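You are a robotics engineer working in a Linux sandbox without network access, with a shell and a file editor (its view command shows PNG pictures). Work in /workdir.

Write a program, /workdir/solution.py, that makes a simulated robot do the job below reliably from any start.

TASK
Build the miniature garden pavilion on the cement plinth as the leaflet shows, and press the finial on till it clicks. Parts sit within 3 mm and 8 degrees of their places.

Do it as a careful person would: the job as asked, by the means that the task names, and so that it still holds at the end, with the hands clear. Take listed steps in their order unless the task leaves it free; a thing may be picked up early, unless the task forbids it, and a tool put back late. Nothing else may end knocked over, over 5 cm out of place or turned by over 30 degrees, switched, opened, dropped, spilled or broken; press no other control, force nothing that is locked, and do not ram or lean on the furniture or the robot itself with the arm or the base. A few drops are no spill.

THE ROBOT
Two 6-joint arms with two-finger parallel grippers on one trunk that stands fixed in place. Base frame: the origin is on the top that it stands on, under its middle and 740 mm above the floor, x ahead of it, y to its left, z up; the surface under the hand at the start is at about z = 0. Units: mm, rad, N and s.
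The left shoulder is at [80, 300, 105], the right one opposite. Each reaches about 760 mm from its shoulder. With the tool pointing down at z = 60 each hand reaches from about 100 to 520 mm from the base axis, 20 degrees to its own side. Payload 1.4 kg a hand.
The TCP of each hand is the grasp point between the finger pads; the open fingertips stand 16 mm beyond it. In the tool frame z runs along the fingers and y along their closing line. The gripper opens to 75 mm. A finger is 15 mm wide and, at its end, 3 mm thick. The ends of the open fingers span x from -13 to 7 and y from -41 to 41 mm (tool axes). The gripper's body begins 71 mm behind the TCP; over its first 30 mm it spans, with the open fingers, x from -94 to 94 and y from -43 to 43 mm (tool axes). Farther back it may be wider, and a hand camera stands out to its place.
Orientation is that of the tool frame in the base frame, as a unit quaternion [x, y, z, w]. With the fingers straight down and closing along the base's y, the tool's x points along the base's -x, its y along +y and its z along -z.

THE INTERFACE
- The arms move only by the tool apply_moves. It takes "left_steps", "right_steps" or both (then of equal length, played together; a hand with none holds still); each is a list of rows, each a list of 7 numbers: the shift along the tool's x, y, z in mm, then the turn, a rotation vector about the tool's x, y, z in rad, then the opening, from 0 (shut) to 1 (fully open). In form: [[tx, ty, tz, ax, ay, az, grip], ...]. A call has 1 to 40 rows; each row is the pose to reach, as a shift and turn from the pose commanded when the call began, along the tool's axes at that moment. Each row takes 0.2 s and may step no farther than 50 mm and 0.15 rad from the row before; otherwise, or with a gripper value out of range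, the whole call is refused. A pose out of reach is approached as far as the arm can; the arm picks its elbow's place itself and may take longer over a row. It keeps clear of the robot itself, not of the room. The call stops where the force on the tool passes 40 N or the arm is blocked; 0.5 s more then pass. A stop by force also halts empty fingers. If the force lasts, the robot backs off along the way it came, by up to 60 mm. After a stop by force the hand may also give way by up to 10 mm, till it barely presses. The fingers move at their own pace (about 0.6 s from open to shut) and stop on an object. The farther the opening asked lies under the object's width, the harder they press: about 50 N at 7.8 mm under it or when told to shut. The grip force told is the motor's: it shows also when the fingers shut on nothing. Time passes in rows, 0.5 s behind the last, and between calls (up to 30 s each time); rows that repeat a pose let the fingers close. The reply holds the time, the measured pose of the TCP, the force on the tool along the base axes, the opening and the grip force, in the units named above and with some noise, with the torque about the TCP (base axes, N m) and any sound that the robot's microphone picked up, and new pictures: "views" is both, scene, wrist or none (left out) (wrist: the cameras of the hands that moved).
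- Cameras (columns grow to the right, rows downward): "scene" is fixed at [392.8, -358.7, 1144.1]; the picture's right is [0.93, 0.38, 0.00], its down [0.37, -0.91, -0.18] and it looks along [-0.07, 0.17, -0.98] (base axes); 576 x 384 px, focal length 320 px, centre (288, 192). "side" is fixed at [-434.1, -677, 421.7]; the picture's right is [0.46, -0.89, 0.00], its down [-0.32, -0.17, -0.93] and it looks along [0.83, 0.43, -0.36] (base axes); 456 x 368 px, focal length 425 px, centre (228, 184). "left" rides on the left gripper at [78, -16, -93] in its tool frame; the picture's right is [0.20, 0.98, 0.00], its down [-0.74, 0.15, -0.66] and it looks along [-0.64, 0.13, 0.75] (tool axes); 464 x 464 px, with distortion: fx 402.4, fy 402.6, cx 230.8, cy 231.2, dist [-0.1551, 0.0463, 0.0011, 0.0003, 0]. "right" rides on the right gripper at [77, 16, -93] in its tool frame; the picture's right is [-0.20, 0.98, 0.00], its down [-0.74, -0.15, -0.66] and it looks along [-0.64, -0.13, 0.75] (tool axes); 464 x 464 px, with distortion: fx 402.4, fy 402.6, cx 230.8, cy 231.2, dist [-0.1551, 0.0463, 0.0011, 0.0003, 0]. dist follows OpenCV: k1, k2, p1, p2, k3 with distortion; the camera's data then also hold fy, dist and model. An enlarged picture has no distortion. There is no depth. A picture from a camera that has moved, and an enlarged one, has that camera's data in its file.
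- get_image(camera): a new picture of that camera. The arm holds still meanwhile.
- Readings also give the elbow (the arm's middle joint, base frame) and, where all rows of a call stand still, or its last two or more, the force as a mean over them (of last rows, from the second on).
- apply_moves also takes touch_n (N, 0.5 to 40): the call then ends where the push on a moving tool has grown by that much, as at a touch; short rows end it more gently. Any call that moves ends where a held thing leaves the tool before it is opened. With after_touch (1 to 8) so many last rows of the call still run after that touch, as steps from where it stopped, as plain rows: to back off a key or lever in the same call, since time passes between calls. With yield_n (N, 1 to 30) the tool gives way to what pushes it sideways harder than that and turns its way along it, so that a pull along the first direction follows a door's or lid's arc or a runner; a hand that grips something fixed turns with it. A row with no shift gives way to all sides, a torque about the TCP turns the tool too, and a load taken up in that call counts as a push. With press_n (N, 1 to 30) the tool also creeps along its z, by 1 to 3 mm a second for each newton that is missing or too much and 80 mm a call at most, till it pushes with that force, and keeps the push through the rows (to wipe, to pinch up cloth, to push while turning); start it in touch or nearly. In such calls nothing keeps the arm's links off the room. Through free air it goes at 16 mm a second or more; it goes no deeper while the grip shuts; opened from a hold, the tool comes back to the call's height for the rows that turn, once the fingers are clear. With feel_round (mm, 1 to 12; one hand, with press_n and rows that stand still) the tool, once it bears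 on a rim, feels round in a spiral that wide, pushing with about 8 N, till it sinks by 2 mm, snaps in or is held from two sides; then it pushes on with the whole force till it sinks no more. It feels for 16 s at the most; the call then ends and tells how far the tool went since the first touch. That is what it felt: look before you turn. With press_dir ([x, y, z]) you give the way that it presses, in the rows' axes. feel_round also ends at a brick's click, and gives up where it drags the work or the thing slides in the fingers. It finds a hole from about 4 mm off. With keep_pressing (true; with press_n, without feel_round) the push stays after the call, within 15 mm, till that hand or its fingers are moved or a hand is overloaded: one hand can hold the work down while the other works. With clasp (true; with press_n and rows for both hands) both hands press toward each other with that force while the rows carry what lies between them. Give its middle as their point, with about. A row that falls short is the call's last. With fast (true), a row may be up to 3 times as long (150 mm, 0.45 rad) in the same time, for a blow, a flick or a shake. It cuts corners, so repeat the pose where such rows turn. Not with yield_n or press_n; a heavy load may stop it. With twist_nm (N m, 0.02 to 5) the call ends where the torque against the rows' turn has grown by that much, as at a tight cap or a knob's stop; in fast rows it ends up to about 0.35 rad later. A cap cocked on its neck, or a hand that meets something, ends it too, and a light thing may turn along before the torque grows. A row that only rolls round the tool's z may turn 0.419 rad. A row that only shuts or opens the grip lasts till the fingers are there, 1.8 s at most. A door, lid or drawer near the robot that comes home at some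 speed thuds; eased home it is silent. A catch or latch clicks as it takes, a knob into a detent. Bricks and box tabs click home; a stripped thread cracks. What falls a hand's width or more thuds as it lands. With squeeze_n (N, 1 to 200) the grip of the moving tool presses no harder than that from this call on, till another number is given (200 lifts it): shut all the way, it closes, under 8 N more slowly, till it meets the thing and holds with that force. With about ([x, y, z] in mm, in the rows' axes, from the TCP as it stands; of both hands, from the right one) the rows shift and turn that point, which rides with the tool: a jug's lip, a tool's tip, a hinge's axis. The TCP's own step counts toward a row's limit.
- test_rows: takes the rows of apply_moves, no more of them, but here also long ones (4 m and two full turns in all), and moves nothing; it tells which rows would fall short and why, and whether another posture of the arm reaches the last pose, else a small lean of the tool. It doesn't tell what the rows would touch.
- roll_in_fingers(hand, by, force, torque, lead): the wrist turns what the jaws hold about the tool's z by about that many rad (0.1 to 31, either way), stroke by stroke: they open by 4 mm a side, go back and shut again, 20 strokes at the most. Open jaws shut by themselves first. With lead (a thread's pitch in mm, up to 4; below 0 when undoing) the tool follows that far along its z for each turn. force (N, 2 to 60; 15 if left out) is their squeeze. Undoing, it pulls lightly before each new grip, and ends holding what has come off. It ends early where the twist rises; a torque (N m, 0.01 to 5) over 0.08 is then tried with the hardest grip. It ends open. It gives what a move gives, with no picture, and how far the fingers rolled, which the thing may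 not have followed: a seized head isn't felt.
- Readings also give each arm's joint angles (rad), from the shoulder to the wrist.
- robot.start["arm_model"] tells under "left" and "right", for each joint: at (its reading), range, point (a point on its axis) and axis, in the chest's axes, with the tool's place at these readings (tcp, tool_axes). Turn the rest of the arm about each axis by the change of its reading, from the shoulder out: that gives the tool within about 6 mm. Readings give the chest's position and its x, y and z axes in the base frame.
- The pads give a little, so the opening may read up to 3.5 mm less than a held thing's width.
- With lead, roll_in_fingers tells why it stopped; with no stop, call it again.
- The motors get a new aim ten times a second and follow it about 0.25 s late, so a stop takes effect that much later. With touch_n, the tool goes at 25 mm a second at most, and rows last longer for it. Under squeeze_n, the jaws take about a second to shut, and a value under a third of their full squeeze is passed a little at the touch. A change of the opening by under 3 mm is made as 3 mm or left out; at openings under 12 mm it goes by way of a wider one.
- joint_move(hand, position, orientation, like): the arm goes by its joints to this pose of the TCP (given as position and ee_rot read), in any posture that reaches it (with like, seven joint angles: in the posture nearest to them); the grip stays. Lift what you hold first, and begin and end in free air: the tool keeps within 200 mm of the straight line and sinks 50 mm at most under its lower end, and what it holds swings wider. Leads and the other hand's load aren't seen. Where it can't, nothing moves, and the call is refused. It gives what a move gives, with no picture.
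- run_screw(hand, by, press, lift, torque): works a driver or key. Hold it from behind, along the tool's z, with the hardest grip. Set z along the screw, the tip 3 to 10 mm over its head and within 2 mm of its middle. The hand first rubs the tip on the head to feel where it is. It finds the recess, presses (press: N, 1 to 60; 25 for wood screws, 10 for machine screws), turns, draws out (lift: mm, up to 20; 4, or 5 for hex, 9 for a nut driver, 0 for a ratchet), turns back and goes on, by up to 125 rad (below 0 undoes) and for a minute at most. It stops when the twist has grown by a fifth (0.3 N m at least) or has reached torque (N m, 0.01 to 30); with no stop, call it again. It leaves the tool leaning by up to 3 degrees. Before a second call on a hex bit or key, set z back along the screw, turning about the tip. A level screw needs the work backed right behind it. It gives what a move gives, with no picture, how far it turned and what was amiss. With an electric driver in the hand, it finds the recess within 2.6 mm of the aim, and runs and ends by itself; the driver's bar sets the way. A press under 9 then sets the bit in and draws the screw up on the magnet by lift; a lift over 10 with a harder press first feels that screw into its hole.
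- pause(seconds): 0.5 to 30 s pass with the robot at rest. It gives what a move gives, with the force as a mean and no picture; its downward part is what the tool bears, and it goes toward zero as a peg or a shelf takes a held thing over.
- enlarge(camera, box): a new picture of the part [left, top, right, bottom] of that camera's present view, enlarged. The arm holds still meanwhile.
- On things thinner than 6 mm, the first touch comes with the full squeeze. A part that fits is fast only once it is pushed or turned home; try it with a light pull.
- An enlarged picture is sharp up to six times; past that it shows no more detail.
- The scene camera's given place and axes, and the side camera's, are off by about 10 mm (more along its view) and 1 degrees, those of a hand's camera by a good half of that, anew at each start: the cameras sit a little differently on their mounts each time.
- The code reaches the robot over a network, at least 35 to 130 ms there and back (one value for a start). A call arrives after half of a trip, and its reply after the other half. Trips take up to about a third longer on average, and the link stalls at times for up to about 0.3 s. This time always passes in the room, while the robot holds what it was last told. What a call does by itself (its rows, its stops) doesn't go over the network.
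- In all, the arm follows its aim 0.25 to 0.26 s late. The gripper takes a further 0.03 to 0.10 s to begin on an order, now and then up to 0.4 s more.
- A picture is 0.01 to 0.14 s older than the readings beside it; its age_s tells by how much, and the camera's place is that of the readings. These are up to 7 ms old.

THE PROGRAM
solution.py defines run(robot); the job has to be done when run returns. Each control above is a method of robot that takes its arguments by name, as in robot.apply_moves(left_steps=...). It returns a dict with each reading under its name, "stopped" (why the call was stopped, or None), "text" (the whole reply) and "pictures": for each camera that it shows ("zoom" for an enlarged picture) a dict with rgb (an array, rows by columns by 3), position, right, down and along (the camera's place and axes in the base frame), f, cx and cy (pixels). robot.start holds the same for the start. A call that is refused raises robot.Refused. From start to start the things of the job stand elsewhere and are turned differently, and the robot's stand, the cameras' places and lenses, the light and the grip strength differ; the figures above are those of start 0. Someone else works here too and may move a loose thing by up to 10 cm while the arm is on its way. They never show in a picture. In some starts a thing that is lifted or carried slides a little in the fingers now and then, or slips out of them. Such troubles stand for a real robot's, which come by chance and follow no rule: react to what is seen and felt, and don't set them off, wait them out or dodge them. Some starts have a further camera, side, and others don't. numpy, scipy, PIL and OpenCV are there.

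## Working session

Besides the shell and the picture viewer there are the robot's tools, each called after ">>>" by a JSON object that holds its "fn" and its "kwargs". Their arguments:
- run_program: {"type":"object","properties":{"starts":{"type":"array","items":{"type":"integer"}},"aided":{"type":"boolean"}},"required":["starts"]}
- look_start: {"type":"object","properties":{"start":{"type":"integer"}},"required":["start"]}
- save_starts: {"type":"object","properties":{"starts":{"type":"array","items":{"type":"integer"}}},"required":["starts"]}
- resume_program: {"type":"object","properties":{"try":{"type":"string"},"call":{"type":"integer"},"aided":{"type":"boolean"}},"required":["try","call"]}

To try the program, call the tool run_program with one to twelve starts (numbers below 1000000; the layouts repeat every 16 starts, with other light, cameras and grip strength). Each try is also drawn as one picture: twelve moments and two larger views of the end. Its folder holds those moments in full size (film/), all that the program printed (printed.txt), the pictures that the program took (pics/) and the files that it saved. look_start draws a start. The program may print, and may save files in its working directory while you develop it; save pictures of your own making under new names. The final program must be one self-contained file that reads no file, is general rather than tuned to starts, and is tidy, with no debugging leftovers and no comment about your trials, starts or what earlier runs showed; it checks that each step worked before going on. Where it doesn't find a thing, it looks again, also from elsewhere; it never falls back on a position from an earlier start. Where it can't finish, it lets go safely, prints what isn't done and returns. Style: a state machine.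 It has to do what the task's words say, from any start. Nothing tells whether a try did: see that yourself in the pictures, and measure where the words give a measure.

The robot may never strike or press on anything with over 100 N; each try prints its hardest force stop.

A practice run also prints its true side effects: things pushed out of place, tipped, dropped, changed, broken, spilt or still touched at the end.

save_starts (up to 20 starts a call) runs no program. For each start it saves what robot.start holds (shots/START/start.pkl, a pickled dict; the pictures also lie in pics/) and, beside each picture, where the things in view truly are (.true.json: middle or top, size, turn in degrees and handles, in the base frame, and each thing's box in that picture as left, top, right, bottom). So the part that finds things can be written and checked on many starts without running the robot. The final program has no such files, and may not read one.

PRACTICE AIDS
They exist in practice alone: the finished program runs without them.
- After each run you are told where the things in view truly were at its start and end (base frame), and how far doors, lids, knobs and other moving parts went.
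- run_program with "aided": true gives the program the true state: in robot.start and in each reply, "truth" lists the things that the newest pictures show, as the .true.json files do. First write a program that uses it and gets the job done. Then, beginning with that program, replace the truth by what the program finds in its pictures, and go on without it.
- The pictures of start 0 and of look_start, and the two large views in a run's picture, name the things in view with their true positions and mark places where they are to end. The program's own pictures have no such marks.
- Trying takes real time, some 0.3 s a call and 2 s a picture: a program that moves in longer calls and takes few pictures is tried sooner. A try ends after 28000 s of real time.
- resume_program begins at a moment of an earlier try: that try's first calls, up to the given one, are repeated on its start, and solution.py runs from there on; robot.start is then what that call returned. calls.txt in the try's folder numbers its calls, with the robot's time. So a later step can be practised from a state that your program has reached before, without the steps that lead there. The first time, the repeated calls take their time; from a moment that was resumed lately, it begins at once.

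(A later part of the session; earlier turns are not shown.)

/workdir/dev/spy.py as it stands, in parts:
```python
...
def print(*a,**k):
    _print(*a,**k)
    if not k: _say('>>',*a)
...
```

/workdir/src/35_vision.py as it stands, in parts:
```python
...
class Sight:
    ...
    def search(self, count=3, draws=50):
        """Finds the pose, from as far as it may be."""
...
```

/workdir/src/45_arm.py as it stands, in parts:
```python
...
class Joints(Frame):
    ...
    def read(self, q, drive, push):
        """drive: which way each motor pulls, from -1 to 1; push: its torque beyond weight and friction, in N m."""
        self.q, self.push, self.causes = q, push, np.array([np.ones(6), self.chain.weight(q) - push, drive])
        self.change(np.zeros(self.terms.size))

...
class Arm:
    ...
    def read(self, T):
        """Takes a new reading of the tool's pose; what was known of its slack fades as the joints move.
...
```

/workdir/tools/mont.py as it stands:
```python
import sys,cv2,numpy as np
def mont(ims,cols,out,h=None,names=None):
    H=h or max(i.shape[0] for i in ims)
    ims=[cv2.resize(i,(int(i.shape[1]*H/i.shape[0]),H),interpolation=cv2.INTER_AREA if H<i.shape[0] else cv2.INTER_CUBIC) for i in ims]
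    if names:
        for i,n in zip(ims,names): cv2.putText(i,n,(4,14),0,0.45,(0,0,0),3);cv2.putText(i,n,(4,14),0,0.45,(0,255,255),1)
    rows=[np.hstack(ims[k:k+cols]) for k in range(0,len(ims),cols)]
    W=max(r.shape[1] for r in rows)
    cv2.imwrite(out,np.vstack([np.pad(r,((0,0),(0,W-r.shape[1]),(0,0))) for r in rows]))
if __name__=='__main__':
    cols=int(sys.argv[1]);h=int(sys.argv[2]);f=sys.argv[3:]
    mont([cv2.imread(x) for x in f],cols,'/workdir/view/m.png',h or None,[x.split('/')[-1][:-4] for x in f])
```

```bash
cd /workdir && sed -n 2440,2530p runs/047_start131/dev.txt | cut -c1-150; python3 tools/mont.py 4 450 runs/047_start131/v629.jpg runs/047_start131/v630.jpg runs/047_start131/v634.jpg runs/047_start131/v642.jpg
```

```text
1259     v621 plinth m0.84 n223 s0 (-0.0 0.0 -0.0 -0.0 0.0 0.0)
1259     v621 beam frame m0.64 n38 s0 (-0.0 0.0 0.0 0.0 -0.0 -0.0)
1259     v621 large roof m0.89 n149 s1 (0.1 -0.2 0.2 0.0 0.0 0.0)
1259     v622 large roof m0.66 n175 s0 (-0.0 0.0 -0.0 0.0 0.0 -0.0)
1259   hover ->dip call=1405 (0.4 0.8 1.0 -0.4 0.0 0.1) F(0.1 0.0 0.4) runups 9 aim (0.4 0.0)
1261     v623 plinth m0.83 n223 s0 (-0.0 -0.0 -0.0 -0.0 0.0 0.0)
1261     v623 beam frame m0.64 n32 s0 (-0.0 -0.0 -0.0 0.0 -0.0 -0.0)
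1261     v623 large roof m0.86 n157 s2 (-0.4 0.2 -0.1 -0.0 0.0 0.0)
1262     v624 large roof m0.69 n175 s0 (-0.0 0.0 -0.0 0.0 0.0 -0.0)
1262   dip ->sink call=1408 (1.2 -0.2 -7.2 0.1 0.7 0.1) F(0.0 -0.5 -1.6) 
1264     v625 plinth m0.82 n225 s0 (-0.1 -0.0 -0.0 -0.0 0.0 0.0)
1264     v625 beam frame m0.57 n32 s0 (-0.0 0.0 0.0 -0.0 -0.0 0.0)
1264     v625 large roof m0.80 n159 s10 (0.4 0.5 -1.1 -0.0 0.1 0.1)
1264     v626 large roof m0.68 n176 s0 (-0.0 0.0 0.0 0.0 0.0 -0.0)
1264   sink ->release call=1411 (3.1 -1.5 -8.0 -0.2 -0.2 0.2) F(3.3 3.5 3.0) 
1266   grip 41 40.7
1266 [check] t=1780 call=1414 rss 443
1267     v627 plinth m0.83 n223 s0 (-0.1 -0.1 -0.0 -0.0 0.0 -0.0)
1267     v627 beam frame m0.62 n32 s0 (0.0 0.0 0.0 0.0 -0.0 0.0)
1267     v627 large roof m0.85 n167 s2 (0.7 -0.5 -0.6 0.3 0.3 0.1)
1267      picture moved (-0.0 0.3 -0.8 0.0 -0.0 0.1)
1267     v628 large roof m0.80 n81 s1 (-0.0 -0.7 -0.1 -0.0 -0.1 0.1)
1267 >> The large roof is in its place.
1267   checked (-0.9 -1.5 0.3 -0.3 -0.2 -0.2) at (321.7 88.3 146.6)
1267 [choose] t=1780 call=1416 rss 443
1268   errand small roof right tilt 40 hold (0.0 0.0 35.0) cost 7.6 drop 0 place (0.0 0.0 171.5)
1268 [pick] t=1780 call=1416 rss 443
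1272   grip 38 37.6
1274      picture moved (-1.3 -0.5 1.7 0.1 -0.0 0.1)
1274     v629 small roof False m0.40 n102 (0.60 0.81)
1274     v629 small roof m0.53 n86 s3 (-0.3 -1.8 -0.0 -1.2 1.1 3.9)
1274    find small roof True (407.5 -428.5 24.5) yaw -37 lean 0
1274 [choose] t=1800 call=1421 rss 443
1275   errand small roof right tilt 40 hold (0.0 0.0 35.0) cost 7.8 drop 0 place (0.0 0.0 171.5)
1275 [pick] t=1800 call=1421 rss 443
1275   grip 38 37.6
1276     v630 small roof False m0.38 n97 (0.34 0.68)
1277    find small roof False  
1277 >> pick: the small roof is not where it was
1277 [recover] t=1804 call=1424 rss 443
1278 [survey] t=1807 call=1426 rss 443
1284     v632 leaflet m0.75 n248 s15 (1.1 -0.8 0.9 0.4 0.3 -0.0)
1284     v632 plinth m0.68 n218 s4 (0.9 0.7 -0.2 0.0 -0.0 -0.1)
1284     v632 parts holder m0.95 n135 s0 (-0.1 0.4 -0.1 0.0 -0.0 -0.0)
1285     v632 finial False m0.46 n21 (1.00 0.65)
1285     v632 small roof m0.86 n102 s0 (-0.1 -0.1 -0.2 0.2 0.1 2.7)
1285    find small roof True (398.1 -400.9 24.5) yaw -34 lean 0
1287     v633 finial m0.56 n57 s0 (0.1 0.1 0.3 -0.1 0.5 -0.0)
1287    find finial True (272.7 -98.7 7.0) yaw -83 lean 97
1287 [choose] t=1818 call=1438 rss 443
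1287   errand small roof right tilt 50 hold (0.0 0.0 35.0) cost 9.1 drop 0 place (0.0 0.0 171.5)
1287 [pick] t=1818 call=1438 rss 443
1288   grip 38 37.6
1290     v634 small roof None m0.48 n81 (0.48 0.68)
1290    find small roof False  
1290 >> pick: the small roof is not where it was
1290 [recover] t=1831 call=1442 rss 443
1291 [survey] t=1835 call=1444 rss 443
1297     v636 leaflet m0.76 n248 s14 (1.1 -0.7 0.8 0.4 0.3 -0.0)
1297     v636 plinth m0.67 n218 s1 (0.2 0.2 -0.1 0.0 0.0 -0.0)
1297     v636 parts holder m0.95 n135 s0 (-0.0 0.0 -0.1 0.0 -0.0 -0.0)
1298     v636 finial False m0.43 n21 (1.00 0.66)
1299     v636 small roof m0.86 n101 s0 (0.2 -0.3 -0.1 0.2 0.0 0.1)
1299    find small roof True (398.1 -401.0 24.5) yaw -34 lean 0
1300     v637 finial m0.57 n58 s0 (0.1 0.1 0.3 0.0 0.4 0.0)
1300    find finial True (272.7 -98.7 7.0) yaw -83 lean 97
1300 [choose] t=1845 call=1456 rss 443
1300   errand small roof right tilt 40 hold (0.0 0.0 35.0) cost 11.9 drop 0 place (0.0 0.0 171.5)
1300 [pick] t=1845 call=1456 rss 443
1302   grip 38 37.6
1303     v638 small roof False m0.33 n93 (0.59 0.70)
1304    find small roof False  
1304 >> pick: the small roof is not where it was
1304 [recover] t=1858 call=1460 rss 443
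1305 [survey] t=1861 call=1462 rss 443
1311     v640 leaflet m0.77 n248 s13 (1.0 -0.7 0.8 0.4 0.3 -0.0)
1311     v640 plinth m0.68 n218 s1 (0.2 0.1 -0.1 0.0 0.0 -0.0)
1311     v640 parts holder m0.95 n135 s0 (-0.0 0.0 -0.1 0.0 -0.0 -0.0)
1312     v640 finial False m0.47 n21 (1.00 0.66)
1312     v640 small roof m0.89 n117 s3 (2.0 0.8 -0.1 0.2 0.0 -7.4)
1312    find small roof True (398.1 -401.1 24.5) yaw -34 lean 0
1314     v641 finial m0.57 n58 s0 (0.1 0.0 0.3 -0.1 0.4 -0.0)
1314    find finial True (272.7 -98.7 7.0) yaw -83 lean 97
1314 [choose] t=1874 call=1474 rss 443
1318   errand small roof right tilt 0 hold (0.0 0.0 32.0) cost 12.2 drop 0.0 place None
1318 [pick] t=1874 call=1474 rss 475
1320   grip 38 37.6
1322      picture moved (-0.7 1.4 0.8 0.0 0.0 -0.0)
1322     v642 small roof False m0.54 n191 (0.90 0.90)
1322     v642 small roof m0.83 n195 s23 (6.2 -4.3 5.3 -1.1 -0.8 0.0)
1322    find small roof True (401.9 -407.0 24.6) yaw -34 lean 0
```

View /workdir/view/m.png

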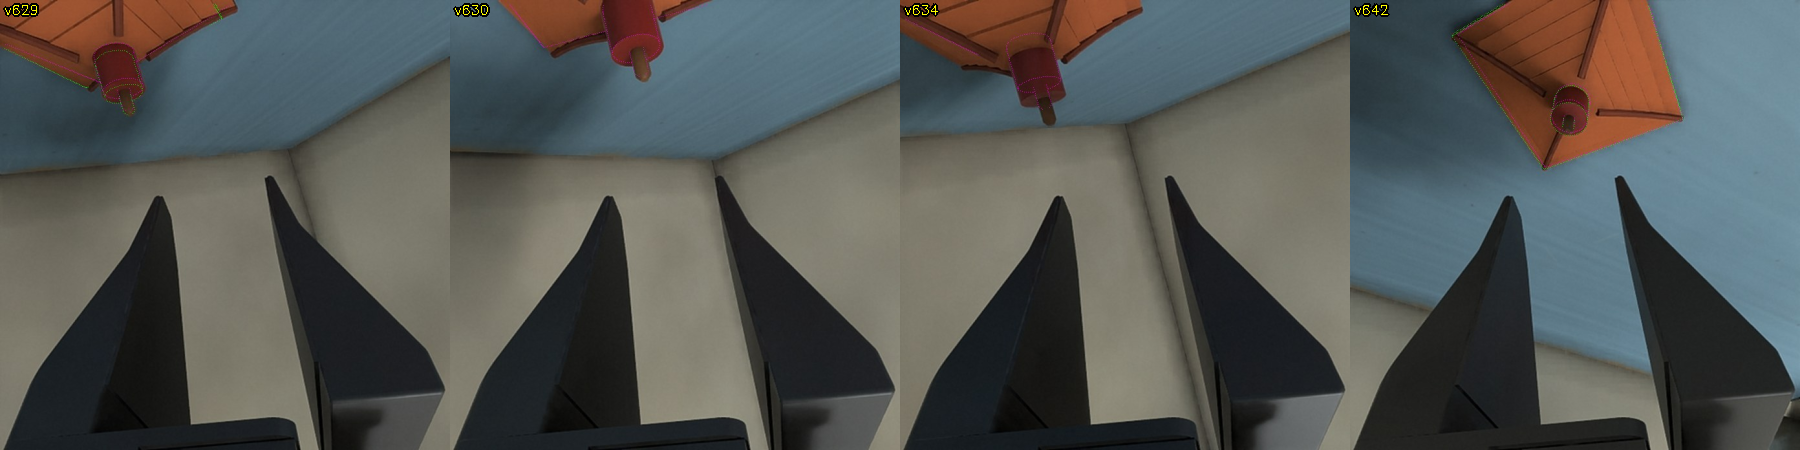

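```bash
cd /workdir && cat > tools/strains.py <<'E'
"""strains.py RUN: strain and shift of the first sight after each large move"""
import sys,glob,re,numpy as np
for d in sorted(glob.glob(f'/workdir/runs/{sys.argv[1]}*')):
    L=open(d+'/dev.txt').read().split('\n');out=[];want=False;al=[]
    for l in L:
        if '[pick]' in l or '[bring]' in l: want=True
        m=re.search(r'v\d+ (.*) m([\d.]+) n(\d+) s(\d+) \((.*)\)',l)
        if m:
            al.append(int(m[4]))
            if want: out.append((int(m[4]),np.linalg.norm(np.array(m[5].split(),float)[:3])));want=False
    o=np.array(out);al=np.array(al)
    print(d[-12:],len(o),'strain med',np.median(o[:,0]),'p90',np.percentile(o[:,0],90).round(),'shift med',np.median(o[:,1]).round(1),'p90',np.percentile(o[:,1],90).round(1),'| all: >10',(al>10).mean().round(3),'>20',(al>20).mean().round(3))
E
python3 tools/strains.py 047; python3 tools/strains.py 042; grep -n "offsets" runs/047_start131/dev.txt | cut -c1-330; sed -n '/^class Sight/,$p' src/35_vision.py
```

```text
047_start130 32 strain med 1.0 p90 4.0 shift med 0.6 p90 1.6 | all: >10 0.007 >20 0.003
047_start131 40 strain med 3.0 p90 16.0 shift med 1.5 p90 7.4 | all: >10 0.053 >20 0.013
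047_start133 32 strain med 1.0 p90 3.0 shift med 0.9 p90 1.9 | all: >10 0.005 >20 0.0
047_start136 32 strain med 1.0 p90 2.0 shift med 0.6 p90 1.8 | all: >10 0.006 >20 0.0
047_start137 31 strain med 1.0 p90 3.0 shift med 0.7 p90 1.3 | all: >10 0.002 >20 0.001
047_start138 31 strain med 1.0 p90 2.0 shift med 0.7 p90 1.6 | all: >10 0.007 >20 0.001
047_start139 31 strain med 1.0 p90 3.0 shift med 0.7 p90 1.2 | all: >10 0.009 >20 0.001
047_start140 32 strain med 1.0 p90 2.0 shift med 0.6 p90 1.1 | all: >10 0.003 >20 0.0
042_start112 32 strain med 1.0 p90 4.0 shift med 0.8 p90 1.9 | all: >10 0.005 >20 0.0
042_start113 32 strain med 1.0 p90 5.0 shift med 0.8 p90 2.2 | all: >10 0.005 >20 0.0
042_start115 1 strain med 3.0 p90 3.0 shift med 1.4 p90 1.4 | all: >10 0.02 >20 0.02
042_start116 32 strain med 2.0 p90 6.0 shift med 1.1 p90 2.9 | all: >10 0.005 >20 0.0
042_start118 32 strain med 1.0 p90 3.0 shift med 0.8 p90 1.6 | all: >10 0.006 >20 0.0
042_start119 3 strain med 3.0 p90 11.0 shift med 4.4 p90 4.5 | all: >10 0.034 >20 0.0
042_start120 1 strain med 4.0 p90 4.0 shift med 1.7 p90 1.7 | all: >10 0.0 >20 0.0
042_start123 24 strain med 1.0 p90 3.0 shift med 0.8 p90 1.5 | all: >10 0.004 >20 0.001
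042_start124 2 strain med 3.0 p90 3.0 shift med 1.5 p90 1.5 | all: >10 0.022 >20 0.0
55:  56   offsets (-0.54 1.13 -4.27 0.19 0.94 -1.27 0.00 0.18 -0.01 0.13 0.29 0.35 -0.15 0.13 -0.31 0.12 0.04 -0.00) stand (1.6 -1.8 -8.8 -1.7 -1.5 -0.1) hand (-3.3 -2.6 2.0 -1.3 -0.9 0.0) mount (2.3 -1.7 4.8 0.5 0.3 0.4)
131: 119   offsets (-1.69 0.08 -0.04 -2.40 -0.71 2.81 0.00 0.05 0.04 0.53 0.44 0.43 -0.17 -0.06 -0.05 -0.07 -0.10 -0.11) stand (1.7 1.7 -1.3 0.2 -0.7 0.2) hand (0.0 0.3 -1.4 -0.0 -0.1 -0.2) mount (-0.7 -3.1 6.0 0.6 0.4 0.0)
class Sight:
    """A shape in a view. T: its pose in the camera's frame, expected with this covariance.
    beside, before: (shape, pose, halo) of what may hide it, in its own frame and in the camera's."""
    EDGE_NOISE = 1.5

    def __init__(self, view, shape, T, covariance, beside=(), before=()):
        self.view, self.shape, self.beside, self.before = view, shape, beside, before
        self.T, self.expected, self.covariance, self.firmness = T, T, covariance, np.linalg.inv(covariance)

    def showing(self, points):
        """Which of these points of the shape the camera can see."""
        back, seen = inverse(self.T), carry(self.T, points)
        keep = np.flatnonzero(self.view.contains(self.view.project(seen)) & (seen[:, 2] > 15))
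        covers = [(self.shape, np.eye(4), -0.12), *self.beside] + [(s, back @ T, halo) for s, T, halo in self.before]
        for shape, T, halo in covers:
            into = inverse(T)
            keep = keep[~shape.hides(carry(into, points[keep]), carry(into, back[:3, 3]), halo)]
        return keep

    def sample(self, step=5.0):
        """Spreads points over the edges that show."""
        lines = self.shape.edges(inverse(self.T)[:3, 3])
        ends = self.view.project(carry(self.T, lines))
        span = np.linalg.norm(ends[:, 1] - ends[:, 0], axis=1) + 1e-9
        marks = np.r_[0, np.cumsum(np.minimum(span, 1500) * (carry(self.T, lines)[..., 2] > 15).all(1))]
        at = np.arange(step / 2, marks[-1], step)
        line = np.searchsorted(marks, at) - 1
        points = lines[line, 0] + (lines[line, 1] - lines[line, 0]) * ((at - marks[line]) / np.diff(marks)[line])[:, None]
        keep = self.showing(points)
        self.points = points[keep]
        self.normals = ((ends[:, 1] - ends[:, 0]) / span[:, None])[line[keep], ::-1] * [-1, 1]
        return len(keep)

    def pixels(self):
        return self.view.project(carry(self.T, self.points))

    def rates(self, directions):
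        """How the points move along these picture directions as the pose changes."""
        Q = carry(self.T, self.points)
        g = np.c_[directions, -(directions * Q[:, :2]).sum(1) / Q[:, 2]] * self.view.f / Q[:, 2:] @ self.T[:3, :3]
        return np.c_[g, np.cross(self.points, g)]

    def refine(self, widths):
        """Fits the pose to ever nearer edges. support: the share of the shape's edges that the picture bears out."""
        self.support, self.information, self.pull = 0.0, np.zeros((6, 6)), np.zeros(6)
        for width in widths:
            if self.sample() < 6:
                return
            start, rows = self.pixels(), np.arange(len(self.points))
            offsets, sureness = self.view.edge_offsets(start, self.normals, int(2.5 * width) + 1)
            for last in False, False, False, False, True:
                left = offsets - ((self.pixels() - start) * self.normals).sum(1)[:, None]
                weights = sureness / (1 + (left / width) ** 2) ** 2
                best, J = weights.argmax(1), self.rates(self.normals)
                weighted = J.T * weights[rows, best] / max(self.EDGE_NOISE, width) ** 2
                self.information, self.pull = weighted @ J, weighted @ left[rows, best]
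                if not last:
                    self.T = nudge(self.T, np.linalg.solve(self.information + self.firmness,
                                                           self.pull + self.firmness @ gap(self.T, self.expected)))
            self.support = float((sureness / (1 + (left / 1.6) ** 2) ** 2).max(1).mean())

    @property
    def strain(self):
        off = gap(self.expected, self.T)
        return float(off @ self.firmness @ off)

    def shares(self, colour):
        """How much of what faces the camera is in sight, and how much of that has this colour."""
        skin = self.shape.skin
        seen = skin[self.showing(skin)]
        if len(seen) < 3:
            return 0.0, 0.0
        facing = (~self.shape.hides(skin, inverse(self.T)[:3, 3])).sum()
        return len(seen) / facing, float(self.view.at(self.view.mask(colour), carry(self.view.camera.T @ self.T, seen)).mean())

    def is_of(self, colour):
        """Whether the shape is there: by its edges alone, or by them and its colour."""
        return self.merit > 0.62 or self.merit > 0.45 and self.shares(colour)[1] > 0.2

    def apartness(self, colour):
        """How much of what lies right around the shape has another colour."""
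        outline = cv2.convexHull(self.view.project(carry(self.T, self.shape.corners)).astype(np.int32))
        ring = cv2.fillConvexPoly(cv2.polylines(np.zeros(self.view.size[::-1], np.uint8), [outline], True, 1, 16), outline, 0)
        return 1 - cv2.mean(self.view.mask(colour), ring)[0]

    def guesses(self, draws):
        """Poses that lay the shape's edges on edges of the picture, each with its score, the best first."""
        if self.sample(7.0) < 8:
            return []
        keep = np.linspace(0, len(self.points) - 1, min(len(self.points), 200)).astype(int)
        self.points, self.normals = self.points[keep], self.normals[keep]
        pixels, C = self.pixels(), self.covariance
        J = np.stack([self.rates(np.tile(d, (len(keep), 1))) for d in np.eye(2)], 1)
        slide = J.mean(0)
        S = slide @ C @ slide.T + np.eye(2)
        gain = C @ slide.T @ np.linalg.inv(S)
        shrink = 3 if np.ptp(pixels, axis=0).max() > 130 else 2
        reach = np.minimum(np.ceil(3 * np.sqrt(np.diag(S)) / shrink), View.MARGIN - 2).astype(int) + 1
        grid = np.stack(np.meshgrid(*[np.arange(-r, r + 1) for r in reach]), -1)
        unlikely = 0.004 * np.einsum("...i,ij,...j", grid * shrink, np.linalg.inv(S), grid * shrink)
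        windows = np.lib.stride_tricks.sliding_window_view(self.view.coarse_edges(shrink), grid.shape[:2], axis=(1, 2))
        layer = np.round(np.arctan2(self.normals[:, 1], self.normals[:, 0]) * 12 / np.pi).astype(int) % 12
        random, root, found = np.random.default_rng(0), np.linalg.cholesky(C), []
        for k in range(draws):
            later = k > draws // 2
            change = (found[k % 5][1] if later else 0) + root @ random.normal(size=6) * (0.4 if later else 1.1) * (k > 0)
            change -= gain @ slide @ change
            cells = np.round((pixels + J @ change + 0.5) / shrink - 0.5).astype(int) + View.MARGIN - reach
            cells = np.clip(cells, 0, np.array(windows.shape[2:0:-1]) - 1)
            score = windows[layer, cells[:, 1], cells[:, 0]].mean(0) - unlikely
            best = np.unravel_index(score.argmax(), score.shape)
            found = sorted(found + [(score[best], change + gain @ (grid[best] * shrink))], key=lambda each: -each[0])
        chosen = []
        for score, change in found:
            if all(((J @ (change - other)) ** 2).sum(1).mean() > 9 for _, other in chosen):
                chosen.append((score, change))
        return [(score, nudge(self.T, change)) for score, change in chosen]

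    def blur(self):
        """By how many pixels the edges may lie off where they are expected."""
        J = self.rates(self.normals)
        return np.sqrt(np.einsum("ni,ij,nj->", J, self.covariance, J) / len(J))

    @property
    def merit(self):
        return self.support * min(len(self.points) / 12, 1) - 0.003 * self.strain

    @property
    def evidence(self):
        """Unlike merit, this does not gain from a pose in which faint edges would be hidden."""
        return (self.support - 0.15) * len(self.points)

    def search(self, count=3, draws=50):
        """Finds the pose, from as far as it may be."""
        if self.sample() >= 6 and self.blur() > 1.5:
            tried = []
            for self.T in [self.T] + [T for _, T in self.guesses(draws)[:count]]:
                self.refine((4.0, 2.2, 1.2))
                tried.append((self.merit, self.T))
            self.T = max(tried, key=lambda each: each[0])[1]
        self.refine((1.8, 1.2))
        return self


def box_around(whole, seen, radius):
    """The part of a camera's picture that shows a ball, whose middle is given in the camera's frame."""
    size = np.array(whole["rgb"].shape[1::-1])
    part = size * np.clip(2 * radius * whole["f"] / seen[2] / size.min(), 1 / 8, 1)
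    corner = np.clip(seen[:2] / seen[2] * whole["f"] + [whole["cx"], whole["cy"]] - part / 2, 0, size - part)
    return np.r_[corner, corner + part].astype(int).tolist()


def mosaic(whole, tiles, zoom):
    """One sharp picture from enlarged tiles, each matched in brightness to the whole picture."""
    size = tuple(zoom * np.array(whole["rgb"].shape[1::-1]))
    plain = cv2.resize(whole["rgb"], size, interpolation=cv2.INTER_CUBIC)
    sharp = dict(whole, rgb=plain.copy(), **{key: whole[key] * zoom for key in ("f", "cx", "cy")})
    for tile in tiles:
        scale = sharp["f"] / tile["f"]
        M = np.c_[scale * np.eye(2), [sharp[c] - 0.5 - scale * (tile[c] - 0.5) for c in ("cx", "cy")]]
        laid = cv2.warpAffine(tile["rgb"], M, size, flags=cv2.INTER_CUBIC, borderMode=cv2.BORDER_REPLICATE)
        inside = cv2.warpAffine(np.ones(tile["rgb"].shape[:2], np.uint8), M, size, flags=cv2.INTER_NEAREST) > 0
        gain = np.median((plain[inside][::7] + 1.0) / (laid[inside][::7] + 1.0))
        sharp["rgb"][inside] = np.clip(laid[inside] * gain, 0, 255)
    return sharpTraceback (most recent call last):
  File "/workdir/tools/strains.py", line 12, in <module>
    print(d[-12:],len(o),'strain med',np.median(o[:,0]),'p90',np.percentile(o[:,0],90).round(),'shift med',np.median(o[:,1]).round(1),'p90',np.percentile(o[:,1],90).round(1),'| all: >10',(al>10).mean().round(3),'>20',(al>20).mean().round(3))
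                                                ~^^^^^
IndexError: too many indices for array: array is 1-dimensional, but 2 were indexed
```

```bash
cd /workdir && sed -n 1,135p runs/047_start131/dev.txt | cut -c1-130 | grep -v "picture moved"; grep -h "offsets" runs/04[127]*/dev.txt | sed 's/.*stand/stand/' | cut -c1-90 | awk '{print}' | sort -t'(' -k2 | awk 'NR%3==0' | head -30
```

```text
   0 [fold_arms] t=0 call=0 rss 105
   7 [survey] t=17 call=5 rss 105
  18     v3 leaflet m0.90 n248 s1 (-2.0 5.5 -4.3 0.9 0.6 1.0)
  18    find leaflet True (598.7 309.7 132.5) yaw -89 lean 0
  20     v3 plinth m0.92 n427 s1 (-1.3 -0.2 -3.1 -0.1 -0.1 1.6)
  20    find plinth True (301.8 86.7 15.0) yaw -88 lean 0
  21     v3 parts holder m0.94 n135 s0 (-0.1 -0.9 -0.4 0.0 -0.1 -2.0)
  21    find parts holder True (234.1 359.8 9.0) yaw -92 lean 0
  22     v3 parts holder m0.94 n135 s0 (-0.1 0.0 -0.2 0.0 -0.0 -0.0)
  22     v3 large roof m0.92 n198 s1 (-0.2 1.8 1.0 -0.5 0.0 1.4)
  22    find large roof True (497.8 -168.0 32.0) yaw 31 lean 0
  24     v3 beam frame m0.90 n212 s0 (1.0 0.5 0.1 0.2 0.2 0.6)
  24    find beam frame True (389.7 269.1 6.0) yaw 1 lean 0
  24     v3 small roof m0.89 n118 s1 (0.0 -0.7 0.2 0.1 -0.1 -4.1)
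  24    find small roof True (391.4 -397.9 24.5) yaw -34 lean 0
  26     v4 step block m0.89 n136 s1 (-0.3 0.5 1.2 -0.5 -0.2 4.3)
  26    find step block True (461.6 18.6 10.0) yaw 109 lean 0
  28     v6 miniature table m0.89 n78 s0 (-0.1 -0.6 -0.3 0.1 0.0 -0.4)
  28    find miniature table True (351.2 -80.7 18.5) yaw -8 lean 0
  29     v7 finial m0.60 n59 s2 (0.3 1.0 -0.1 7.4 0.4 0.9)
  29    find finial True (264.2 -95.7 7.0) yaw -83 lean 97
  31     v9 drum stool m0.64 n60 s0 (0.5 -1.0 0.2 -0.3 -0.1 0.6)
  31    find drum stool True (116.3 -141.7 12.5) yaw -2 lean 0
  32     v10 drum stool m0.66 n60 s0 (0.3 -0.8 0.0 0.3 0.1 -0.3)
  32    find drum stool True (247.7 -195.8 12.5) yaw -10 lean 0
  32 [choose] t=23 call=22 rss 366
  33 [calibrate] t=23 call=22 rss 391
  35   grip 75.0 75.0
  38     v11 fingers m0.88 n223 s5 (1.7 -2.6 -5.4 0.5 -0.3 -0.1)
  39     v11 large roof False m0.24 n216 (0.98 0.96)
  41     v12 fingers m0.91 n223 s0 (-0.0 -0.0 -0.0 0.0 -0.1 -0.0)
  41     v12 large roof False m0.29 n221 (0.89 0.88)
  41     v12 plinth m0.75 n16 s0 (-1.6 -4.4 -5.0 -0.9 -0.2 0.3)
  43     v13 fingers m0.94 n223 s0 (-0.0 -0.0 0.0 0.0 -0.0 -0.0)
  44     v13 large roof m0.47 n152 s15 (-5.4 8.1 -42.1 2.7 5.5 0.4)
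  46     v14 fingers m0.89 n223 s0 (-0.0 -0.0 -0.0 0.0 -0.0 0.0)
  46     v14 large roof False m0.33 n166 (0.98 0.89)
  47   grip 40 40.0
  49     v15 fingers m0.86 n229 s0 (-0.0 0.0 -0.0 -0.0 -0.0 -0.0)
  50     v15 plinth False m0.28 n300 (0.78 0.60)
  50     v15 beam frame False m0.27 n81 (0.55 0.00)
  50     v15 parts holder m0.79 n40 s28 (-16.2 -10.8 36.3 0.7 3.5 9.6)
  53     v16 fingers m0.85 n229 s0 (-0.0 -0.0 0.0 0.0 -0.0 -0.0)
  53     v16 plinth m0.58 n422 s65 (11.5 -3.3 8.7 2.8 -3.1 0.0)
  53     v16 beam frame m0.59 n36 s2 (-0.7 -0.0 -1.0 -0.2 0.1 0.2)
  54     v16 parts holder False m0.51 n52 (0.55 0.67)
  56     v17 fingers m0.91 n228 s0 (-0.0 -0.0 -0.0 -0.0 -0.0 -0.0)
  56     v17 plinth m0.69 n476 s39 (1.6 8.7 2.3 1.6 -0.2 -0.4)
  56     v17 beam frame m0.85 n80 s1 (0.4 -0.6 -0.2 -0.0 -0.1 0.1)
  56     v17 parts holder None m0.07 n21 (0.04 1.00)
  56   offsets (-0.54 1.13 -4.27 0.19 0.94 -1.27 0.00 0.18 -0.01 0.13 0.29 0.35 -0.15 0.13 -0.31 0.12 0.04 -0.00) stand (1.6 -1.8 
  56 [survey] t=63 call=39 rss 391
  65     v19 leaflet m0.80 n248 s18 (1.0 -0.7 1.8 0.7 0.4 -0.0)
  65     v19 plinth m0.89 n428 s2 (-0.6 -0.2 -1.2 0.0 0.0 -0.1)
  65     v19 parts holder m0.81 n133 s42 (25.6 0.2 -0.2 0.1 -0.2 -3.8)
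  65     v19 large roof False m0.35 n170 (1.00 0.75)
  65     v19 beam frame m0.89 n212 s0 (0.0 0.1 0.0 0.0 0.0 -0.1)
  65     v19 small roof m0.87 n101 s0 (-0.1 0.0 -0.1 0.0 -0.0 0.0)
  66     v19 step block m0.77 n52 s0 (0.0 0.1 0.0 -0.0 -0.0 0.0)
  66     v19 miniature table m0.84 n29 s0 (-0.0 -0.0 -0.0 0.0 -0.0 0.1)
  66     v19 finial m0.45 n21 s0 (0.0 0.0 0.0 0.0 0.0 0.0)
  66     v19 drum stool m0.75 n23 s0 (-0.1 0.1 0.0 -0.0 -0.0 -0.4)
  66     v19 drum stool m0.75 n22 s0 (-0.0 0.1 0.0 -0.0 0.0 0.1)
  66     v19 large roof m0.93 n169 s1 (-0.6 0.8 0.1 -0.3 -0.1 -3.1)
  66    find large roof True (462.9 -147.7 32.0) yaw 30 lean 0
  66 [choose] t=75 call=50 rss 391
  68   errand step block right tilt 30 hold (0.0 7.0 12.0) cost 11.9 drop 0.0 place None
  68 [pick] t=75 call=50 rss 407
  70   grip 68 68.0
  73     v20 step block False m0.49 n147 (1.00 0.82)
  73     v20 step block m0.73 n154 s24 (-19.9 -3.0 6.8 -2.3 1.8 -0.1)
  73    find step block True (489.3 11.4 10.0) yaw 111 lean 0
  73 [choose] t=89 call=54 rss 407
  74   errand step block right tilt 30 hold (0.0 7.0 12.0) cost 11.7 drop 0.0 place None
  74 [pick] t=89 call=54 rss 407
  75   grip 68 68.0
  76     v21 step block m0.64 n135 s8 (0.6 -1.8 2.8 -0.6 0.1 0.3)
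  76     v21 step block m0.86 n135 s3 (-0.1 -0.4 0.1 -1.3 0.9 0.3)
  76    find step block True (488.9 13.1 10.0) yaw 112 lean 0
  77     v22 step block m0.83 n109 s1 (3.2 0.7 -0.2 -0.1 0.1 0.6)
  78     v23 step block m0.77 n111 s9 (-0.8 -0.3 -1.2 -0.0 0.2 -0.1)
  79      runup (-0.18 -0.25 0.28 -0.02 -0.23 -0.11) (-0.2 -1.4 0.5)
  80     v24 step block m0.78 n110 s1 (-0.4 -0.0 -0.1 -0.1 0.2 -0.0)
  80   around (0.7 -0.8 -1.0 -0.3 0.1 -0.0) runups 1
  81   grip 0 45.3
  83     v25 step block m0.78 n90 s9 (-0.1 2.2 -1.6 -0.0 0.5 0.2)
  83 [set_down] t=106 call=67 rss 407
  87     v26 step block m0.76 n92 s1 (0.1 1.6 -2.3 3.7 0.4 0.3)
  92   grip 57 57.2
  94     v27 step block False m0.45 n89 (0.61 1.00)
  94 [choose] t=123 call=75 rss 407
  95 [calibrate] t=123 call=75 rss 408
  97   grip 75.0 75.0
 100     v28 fingers m0.86 n231 s5 (0.7 -0.4 -7.5 0.2 -0.4 0.2)
 100     v28 parts holder m0.83 n143 s8 (1.9 -6.5 2.6 -3.3 2.3 -4.5)
 100     v28 beam frame m0.92 n139 s1 (0.6 0.6 0.4 -0.0 -0.1 -0.0)
 105     v29 fingers m0.88 n231 s0 (-0.0 -0.0 0.1 0.0 -0.1 0.0)
 105     v29 parts holder m0.95 n179 s6 (6.3 -8.3 -6.2 -1.5 0.2 -0.0)
 105     v29 beam frame m0.86 n126 s1 (-0.4 -0.3 -0.6 0.0 0.3 -0.1)
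 109     v30 fingers m0.87 n229 s0 (-0.1 0.0 0.1 0.0 -0.1 0.0)
 109     v30 parts holder m0.97 n153 s3 (-0.7 -2.1 -1.0 -0.1 0.2 0.2)
 109     v30 beam frame m0.95 n153 s1 (0.1 0.6 0.3 -0.0 -0.1 0.0)
 110     v31 fingers m0.92 n229 s0 (-0.0 0.0 -0.0 0.0 -0.0 0.0)
 110     v31 parts holder m0.96 n171 s1 (-0.1 0.6 0.9 0.1 0.1 0.0)
 110     v31 beam frame m0.92 n115 s1 (0.3 -0.1 0.3 -0.0 -0.1 -0.0)
 111   grip 40 40.0
 113     v32 fingers m0.88 n238 s0 (0.0 0.0 0.0 -0.0 -0.0 0.0)
 114     v32 plinth m0.86 n464 s5 (2.7 2.9 1.0 0.0 -0.1 0.0)
 114     v32 beam frame m0.86 n112 s1 (0.1 -0.0 -0.6 -0.1 0.1 0.0)
 114     v32 large roof m0.72 n37 s1 (0.3 -0.2 0.4 -0.1 0.0 0.0)
 116     v33 fingers m0.91 n238 s0 (0.0 0.0 0.0 0.0 -0.0 0.0)
 116     v33 plinth m0.87 n435 s1 (-0.6 0.7 0.2 -0.0 -0.0 0.1)
 116     v33 parts holder m0.99 n33 s0 (-0.1 0.3 -0.0 -0.0 0.0 0.0)
 116     v33 beam frame m0.95 n168 s1 (0.2 -0.4 -0.0 -0.0 -0.0 -0.1)
 116     v33 large roof m0.81 n34 s2 (1.2 -0.1 0.0 0.0 -0.0 0.1)
 119     v34 fingers m0.88 n238 s0 (0.0 0.0 -0.0 -0.0 -0.0 -0.0)
 119     v34 plinth m0.90 n433 s2 (1.1 0.5 0.0 0.0 -0.1 -0.0)
 119     v34 parts holder m0.89 n48 s1 (0.1 0.1 -0.4 -0.0 -0.0 -0.0)
 119     v34 beam frame m0.91 n88 s0 (0.1 -0.1 -0.2 -0.1 0.0 -0.0)
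 119     v34 large roof m0.77 n22 s0 (-0.2 -0.1 0.2 -0.0 -0.0 -0.0)
 119   offsets (-1.69 0.08 -0.04 -2.40 -0.71 2.81 0.00 0.05 0.04 0.53 0.44 0.43 -0.17 -0.06 -0.05 -0.07 -0.10 -0.11) stand (1.7 1.
 119 [choose] t=183 call=93 rss 408
 119   errand step block left tilt 20 hold (0.0 7.0 15.5) cost 7.2 drop 0 place (0.0 -87.2 7.0)
 119 [pick] t=183 call=93 rss 408
 120   grip 68 68.0
stand (0.0 0.1 0.7 0.1 -0.3 0.0) hand (-2.1 -0.2 -0.2 0.1 -0.4 0.0) mount (-4.7 -5.0 -9.6 
stand (0.1 2.5 -0.8 0.1 -1.2 -0.1) hand (-0.5 1.3 -1.7 -0.0 -0.4 -0.1) mount (-0.8 4.8 3.2
stand (0.4 0.1 -2.4 -0.4 -0.6 0.1) hand (-0.5 1.1 -2.1 0.2 -0.3 -0.1) mount (1.6 -1.7 -12.
stand (0.4 1.9 -0.6 -0.0 -1.4 -0.1) hand (-0.2 1.2 -1.9 -0.1 -0.2 -0.1) mount (-2.4 0.5 -7
stand (0.6 -0.2 -1.6 -0.1 -0.7 0.0) hand (1.3 -0.7 -0.4 -0.0 -0.2 -0.1) mount (1.9 0.9 -4.
stand (0.7 -0.5 -2.4 -0.3 -0.7 0.0) hand (1.2 0.2 -1.1 0.1 -0.4 0.2) mount (2.2 -3.7 1.6 0
stand (0.8 -0.4 0.4 -0.2 -0.6 0.0) hand (-0.3 -0.7 -1.7 0.0 -0.4 -0.1) mount (2.2 2.5 1.4 
stand (1.0 -0.0 -1.0 -0.1 -0.8 0.0) hand (1.5 0.7 -1.5 -0.0 -0.3 0.0) mount (-1.9 2.1 -9.8
stand (1.3 -0.1 -0.8 -0.1 -1.1 0.0) hand (-0.3 -1.4 -1.0 0.1 -0.1 -0.0) mount (5.1 2.2 11.
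stand (1.6 -1.8 -8.8 -1.7 -1.5 -0.1) hand (-3.3 -2.6 2.0 -1.3 -0.9 0.0) mount (2.3 -1.7 4.
stand (1.7 -1.2 -0.4 0.1 -0.7 -0.1) hand (-0.4 -0.7 -0.8 0.1 -0.2 -0.2) mount (2.9 -1.8 -8
stand (2.0 3.3 -3.2 0.2 -0.6 0.2) hand (0.2 0.6 -2.5 0.2 -0.5 -0.1) mount (1.9 -2.4 -7.9 0
```

```bash
cd /workdir && cat > tools/cals.py <<'E'
"""cals.py RUN...: per calibration: failed sights, weakest merit, strains"""
import sys,glob,re,numpy as np
for run in sys.argv[1:]:
  for d in sorted(glob.glob(f'/workdir/runs/{run}*')):
    try: T=open(d+'/dev.txt').read()
    except FileNotFoundError: continue
    for c in re.findall(r'\[calibrate\](.*?)\n *\d+ (\[\w+\]|END)',T,re.S):
        c,nx=c
        ok=[(n,float(m),int(k),int(s)) for n,m,k,s in re.findall(r'v\d+ (.*?) m([\d.]+) n(\d+) s(\d+)',c) if n!='fingers']
        no=re.findall(r'v\d+ (.*?) False m([-\d.]+) n(\d+)',c)
        st=re.search(r'stand \((.*?)\)',c)
        print(d[-12:],nx[1:7],'ok',len(ok),'minM',min([o[1] for o in ok] or [0]),'maxS',max([o[3] for o in ok] or [0]),'sumS',sum(o[3] for o in ok),'first',ok[0][1:] if ok else '', 'F',[(a[:6],b,c) for a,b,c in no][:5],st and st[1].split()[2])
E
python3 tools/cals.py 036 037 038 039 041 042 043 047 | cut -c1-220
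```

```text
/036_start65 choose ok 17 minM 0.66 maxS 4 sumS 13 first (0.76, 543, 4) F [] -3.3
/036_start65 choose ok 15 minM 0.53 maxS 7 sumS 22 first (0.95, 185, 1) F [] -2.5
/036_start66 choose ok 18 minM 0.67 maxS 18 sumS 85 first (0.93, 130, 5) F [] -4.2
/036_start66 choose ok 18 minM 0.47 maxS 5 sumS 22 first (0.76, 449, 5) F [] -0.1
/036_start67 choose ok 15 minM 0.65 maxS 34 sumS 45 first (0.92, 215, 4) F [] -1.9
/036_start67 choose ok 13 minM 0.73 maxS 7 sumS 28 first (0.92, 170, 4) F [('plinth', '0.22', '428'), ('plinth', '0.18', '413'), ('plinth', '0.12', '459')] -1.1
/036_start78 choose ok 14 minM 0.78 maxS 6 sumS 15 first (0.87, 409, 6) F [] -1.2
/037_start68 choose ok 18 minM 0.61 maxS 12 sumS 53 first (0.61, 254, 12) F [] -3.1
/037_start76 choose ok 15 minM 0.74 maxS 2 sumS 10 first (0.88, 452, 2) F [] -1.3
/037_start79 choose ok 22 minM 0.67 maxS 8 sumS 30 first (0.77, 479, 8) F [] -1.1
/038_start68 choose ok 17 minM 0.58 maxS 12 sumS 34 first (0.58, 237, 12) F [] -2.9
/038_start68 choose ok 18 minM 0.57 maxS 11 sumS 49 first (0.91, 155, 11) F [] -1.0
/038_start69 choose ok 20 minM 0.76 maxS 4 sumS 16 first (0.79, 514, 4) F [] -2.0
/038_start69 recove ok 8 minM 0.49 maxS 6 sumS 18 first (0.86, 166, 6) F [] None
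/038_start69 choose ok 20 minM 0.59 maxS 5 sumS 30 first (0.89, 170, 1) F [] -0.8
/038_start76 choose ok 15 minM 0.73 maxS 6 sumS 20 first (0.88, 406, 2) F [] -1.4
/038_start79 choose ok 23 minM 0.61 maxS 9 sumS 27 first (0.76, 489, 9) F [] -0.5
/039_start81 choose ok 19 minM 0.59 maxS 4 sumS 17 first (0.88, 582, 4) F [] -2.6
/039_start81 choose ok 17 minM 0.58 maxS 6 sumS 25 first (0.91, 236, 6) F [] -2.4
/039_start83 choose ok 15 minM 0.81 maxS 4 sumS 11 first (0.83, 371, 4) F [] -1.2
/039_start83 choose ok 17 minM 0.75 maxS 8 sumS 32 first (0.85, 135, 6) F [('large ', '0.13', '37')] -2.2
/039_start84 choose ok 19 minM 0.76 maxS 11 sumS 35 first (0.8, 223, 11) F [] -2.3
/039_start84 choose ok 21 minM 0.6 maxS 14 sumS 52 first (0.89, 179, 10) F [] -4.4
/039_start94 choose ok 15 minM 0.79 maxS 5 sumS 13 first (0.83, 351, 5) F [] -1.7
/039_start94 choose ok 17 minM 0.78 maxS 6 sumS 29 first (0.87, 212, 0) F [] -1.9
041_start101 choose ok 21 minM 0.62 maxS 4 sumS 15 first (0.83, 423, 4) F [] -2.4
041_start101 choose ok 16 minM 0.67 maxS 3 sumS 18 first (0.93, 126, 3) F [] -0.8
041_start102 choose ok 19 minM 0.7 maxS 2 sumS 9 first (0.9, 193, 2) F [] -0.5
041_start102 choose ok 19 minM 0.68 maxS 7 sumS 31 first (0.87, 155, 7) F [] -1.8
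041_start103 choose ok 20 minM 0.48 maxS 4 sumS 23 first (0.91, 156, 3) F [] -1.0
041_start103 choose ok 14 minM 0.64 maxS 8 sumS 30 first (0.7, 231, 4) F [] -0.1
041_start104 survey ok 11 minM 0.59 maxS 7 sumS 21 first (0.59, 20, 0) F [('plinth', '0.25', '338'), ('plinth', '0.18', '351'), ('plinth', '0.18', '374'), ('plinth', '0.12', '481')] -1.0
041_start105 choose ok 13 minM 0.75 maxS 4 sumS 14 first (0.86, 224, 4) F [] -0.6
041_start106 choose ok 18 minM 0.73 maxS 2 sumS 8 first (0.89, 173, 2) F [] 0.4
/041_start96 recove ok 0 minM 0 maxS 0 sumS 0 first  F [] None
/041_start98 choose ok 19 minM 0.8 maxS 4 sumS 18 first (0.9, 421, 4) F [] 0.4
/041_start98 choose ok 17 minM 0.67 maxS 5 sumS 23 first (0.9, 179, 2) F [] -3.5
042_start112 choose ok 16 minM 0.69 maxS 6 sumS 25 first (0.8, 255, 6) F [] -2.4
042_start113 choose ok 17 minM 0.69 maxS 4 sumS 16 first (0.88, 525, 2) F [] -3.1
042_start113 recove ok 2 minM 0.89 maxS 3 sumS 4 first (0.93, 233, 3) F [] None
042_start113 choose ok 16 minM 0.51 maxS 2 sumS 13 first (0.92, 159, 1) F [] -1.6
042_start115 choose ok 15 minM 0.6 maxS 7 sumS 18 first (0.89, 189, 2) F [] -1.2
042_start116 choose ok 17 minM 0.7 maxS 11 sumS 47 first (0.71, 228, 11) F [] -1.9
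042_start116 choose ok 20 minM 0.67 maxS 7 sumS 35 first (0.94, 168, 5) F [] -3.2
042_start118 survey ok 14 minM 0.63 maxS 2 sumS 7 first (0.92, 212, 2) F [('plinth', '0.11', '354'), ('plinth', '0.07', '425'), ('plinth', '0.07', '468')] -0.5
042_start118 choose ok 20 minM 0.71 maxS 8 sumS 24 first (0.92, 190, 8) F [] -0.9
042_start119 choose ok 16 minM 0.75 maxS 4 sumS 19 first (0.91, 159, 4) F [] -1.5
042_start119 choose ok 13 minM 0.63 maxS 17 sumS 46 first (0.63, 234, 3) F [] -1.4
042_start120 choose ok 18 minM 0.8 maxS 3 sumS 11 first (0.82, 413, 3) F [] 0.2
042_start123 choose ok 13 minM 0.63 maxS 6 sumS 23 first (0.9, 158, 4) F [] -1.2
042_start124 choose ok 17 minM 0.77 maxS 2 sumS 8 first (0.87, 463, 2) F [] -1.6
042_start126 choose ok 13 minM 0.72 maxS 3 sumS 15 first (0.73, 380, 3) F [] -0.8
042_start127 choose ok 25 minM 0.66 maxS 13 sumS 33 first (0.77, 500, 13) F [] -0.5
043_start114 choose ok 18 minM 0.57 maxS 7 sumS 14 first (0.83, 523, 7) F [] 0.6
043_start114 choose ok 21 minM 0.55 maxS 4 sumS 19 first (0.87, 136, 4) F [] -2.7
043_start115 choose ok 17 minM 0.56 maxS 3 sumS 13 first (0.87, 197, 3) F [] -1.4
043_start115 choose ok 17 minM 0.72 maxS 9 sumS 33 first (0.72, 145, 6) F [] -1.6
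043_start117 choose ok 21 minM 0.59 maxS 5 sumS 13 first (0.8, 380, 5) F [] -1.9
043_start117 choose ok 16 minM 0.52 maxS 8 sumS 35 first (0.91, 148, 7) F [] -1.4
043_start119 choose ok 19 minM 0.55 maxS 4 sumS 24 first (0.9, 168, 3) F [] -0.8
043_start119 choose ok 14 minM 0.75 maxS 4 sumS 15 first (0.92, 211, 1) F [] -0.1
043_start120 choose ok 16 minM 0.71 maxS 3 sumS 10 first (0.81, 468, 3) F [] 0.7
043_start123 choose ok 13 minM 0.65 maxS 4 sumS 21 first (0.9, 154, 4) F [] -1.1
043_start124 choose ok 15 minM 0.76 maxS 2 sumS 7 first (0.83, 415, 2) F [] -2.0
043_start125 choose ok 20 minM 0.68 maxS 5 sumS 31 first (0.86, 195, 1) F [] -2.0
043_start125 choose ok 18 minM 0.68 maxS 8 sumS 28 first (0.89, 219, 5) F [] -1.3
047_start130 choose ok 22 minM 0.54 maxS 31 sumS 123 first (0.91, 151, 3) F [('plinth', '0.37', '35')] -2.0
047_start130 choose ok 20 minM 0.51 maxS 10 sumS 38 first (0.85, 436, 10) F [] -0.4
047_start131 survey ok 7 minM 0.47 maxS 65 sumS 150 first (0.75, 16, 0) F [('large ', '0.24', '216'), ('large ', '0.29', '221'), ('large ', '0.33', '166'), ('plinth', '0.28', '300'), ('beam f', '0.27', '81')] -8.8
047_start131 choose ok 19 minM 0.72 maxS 8 sumS 36 first (0.83, 143, 8) F [] -1.3
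047_start133 choose ok 19 minM 0.73 maxS 3 sumS 13 first (0.85, 434, 3) F [] -1.9
047_start133 choose ok 18 minM 0.51 maxS 5 sumS 26 first (0.92, 152, 5) F [] -0.6
047_start136 choose ok 19 minM 0.65 maxS 3 sumS 17 first (0.69, 427, 2) F [] 0.5
047_start137 choose ok 13 minM 0.78 maxS 4 sumS 20 first (0.78, 236, 1) F [] 0.7
047_start138 choose ok 18 minM 0.69 maxS 3 sumS 15 first (0.9, 226, 3) F [] 1.0
047_start139 choose ok 14 minM 0.81 maxS 2 sumS 7 first (0.93, 135, 1) F [] -0.9
047_start140 choose ok 17 minM 0.64 maxS 4 sumS 13 first (0.85, 497, 4) F [] -1.1
```

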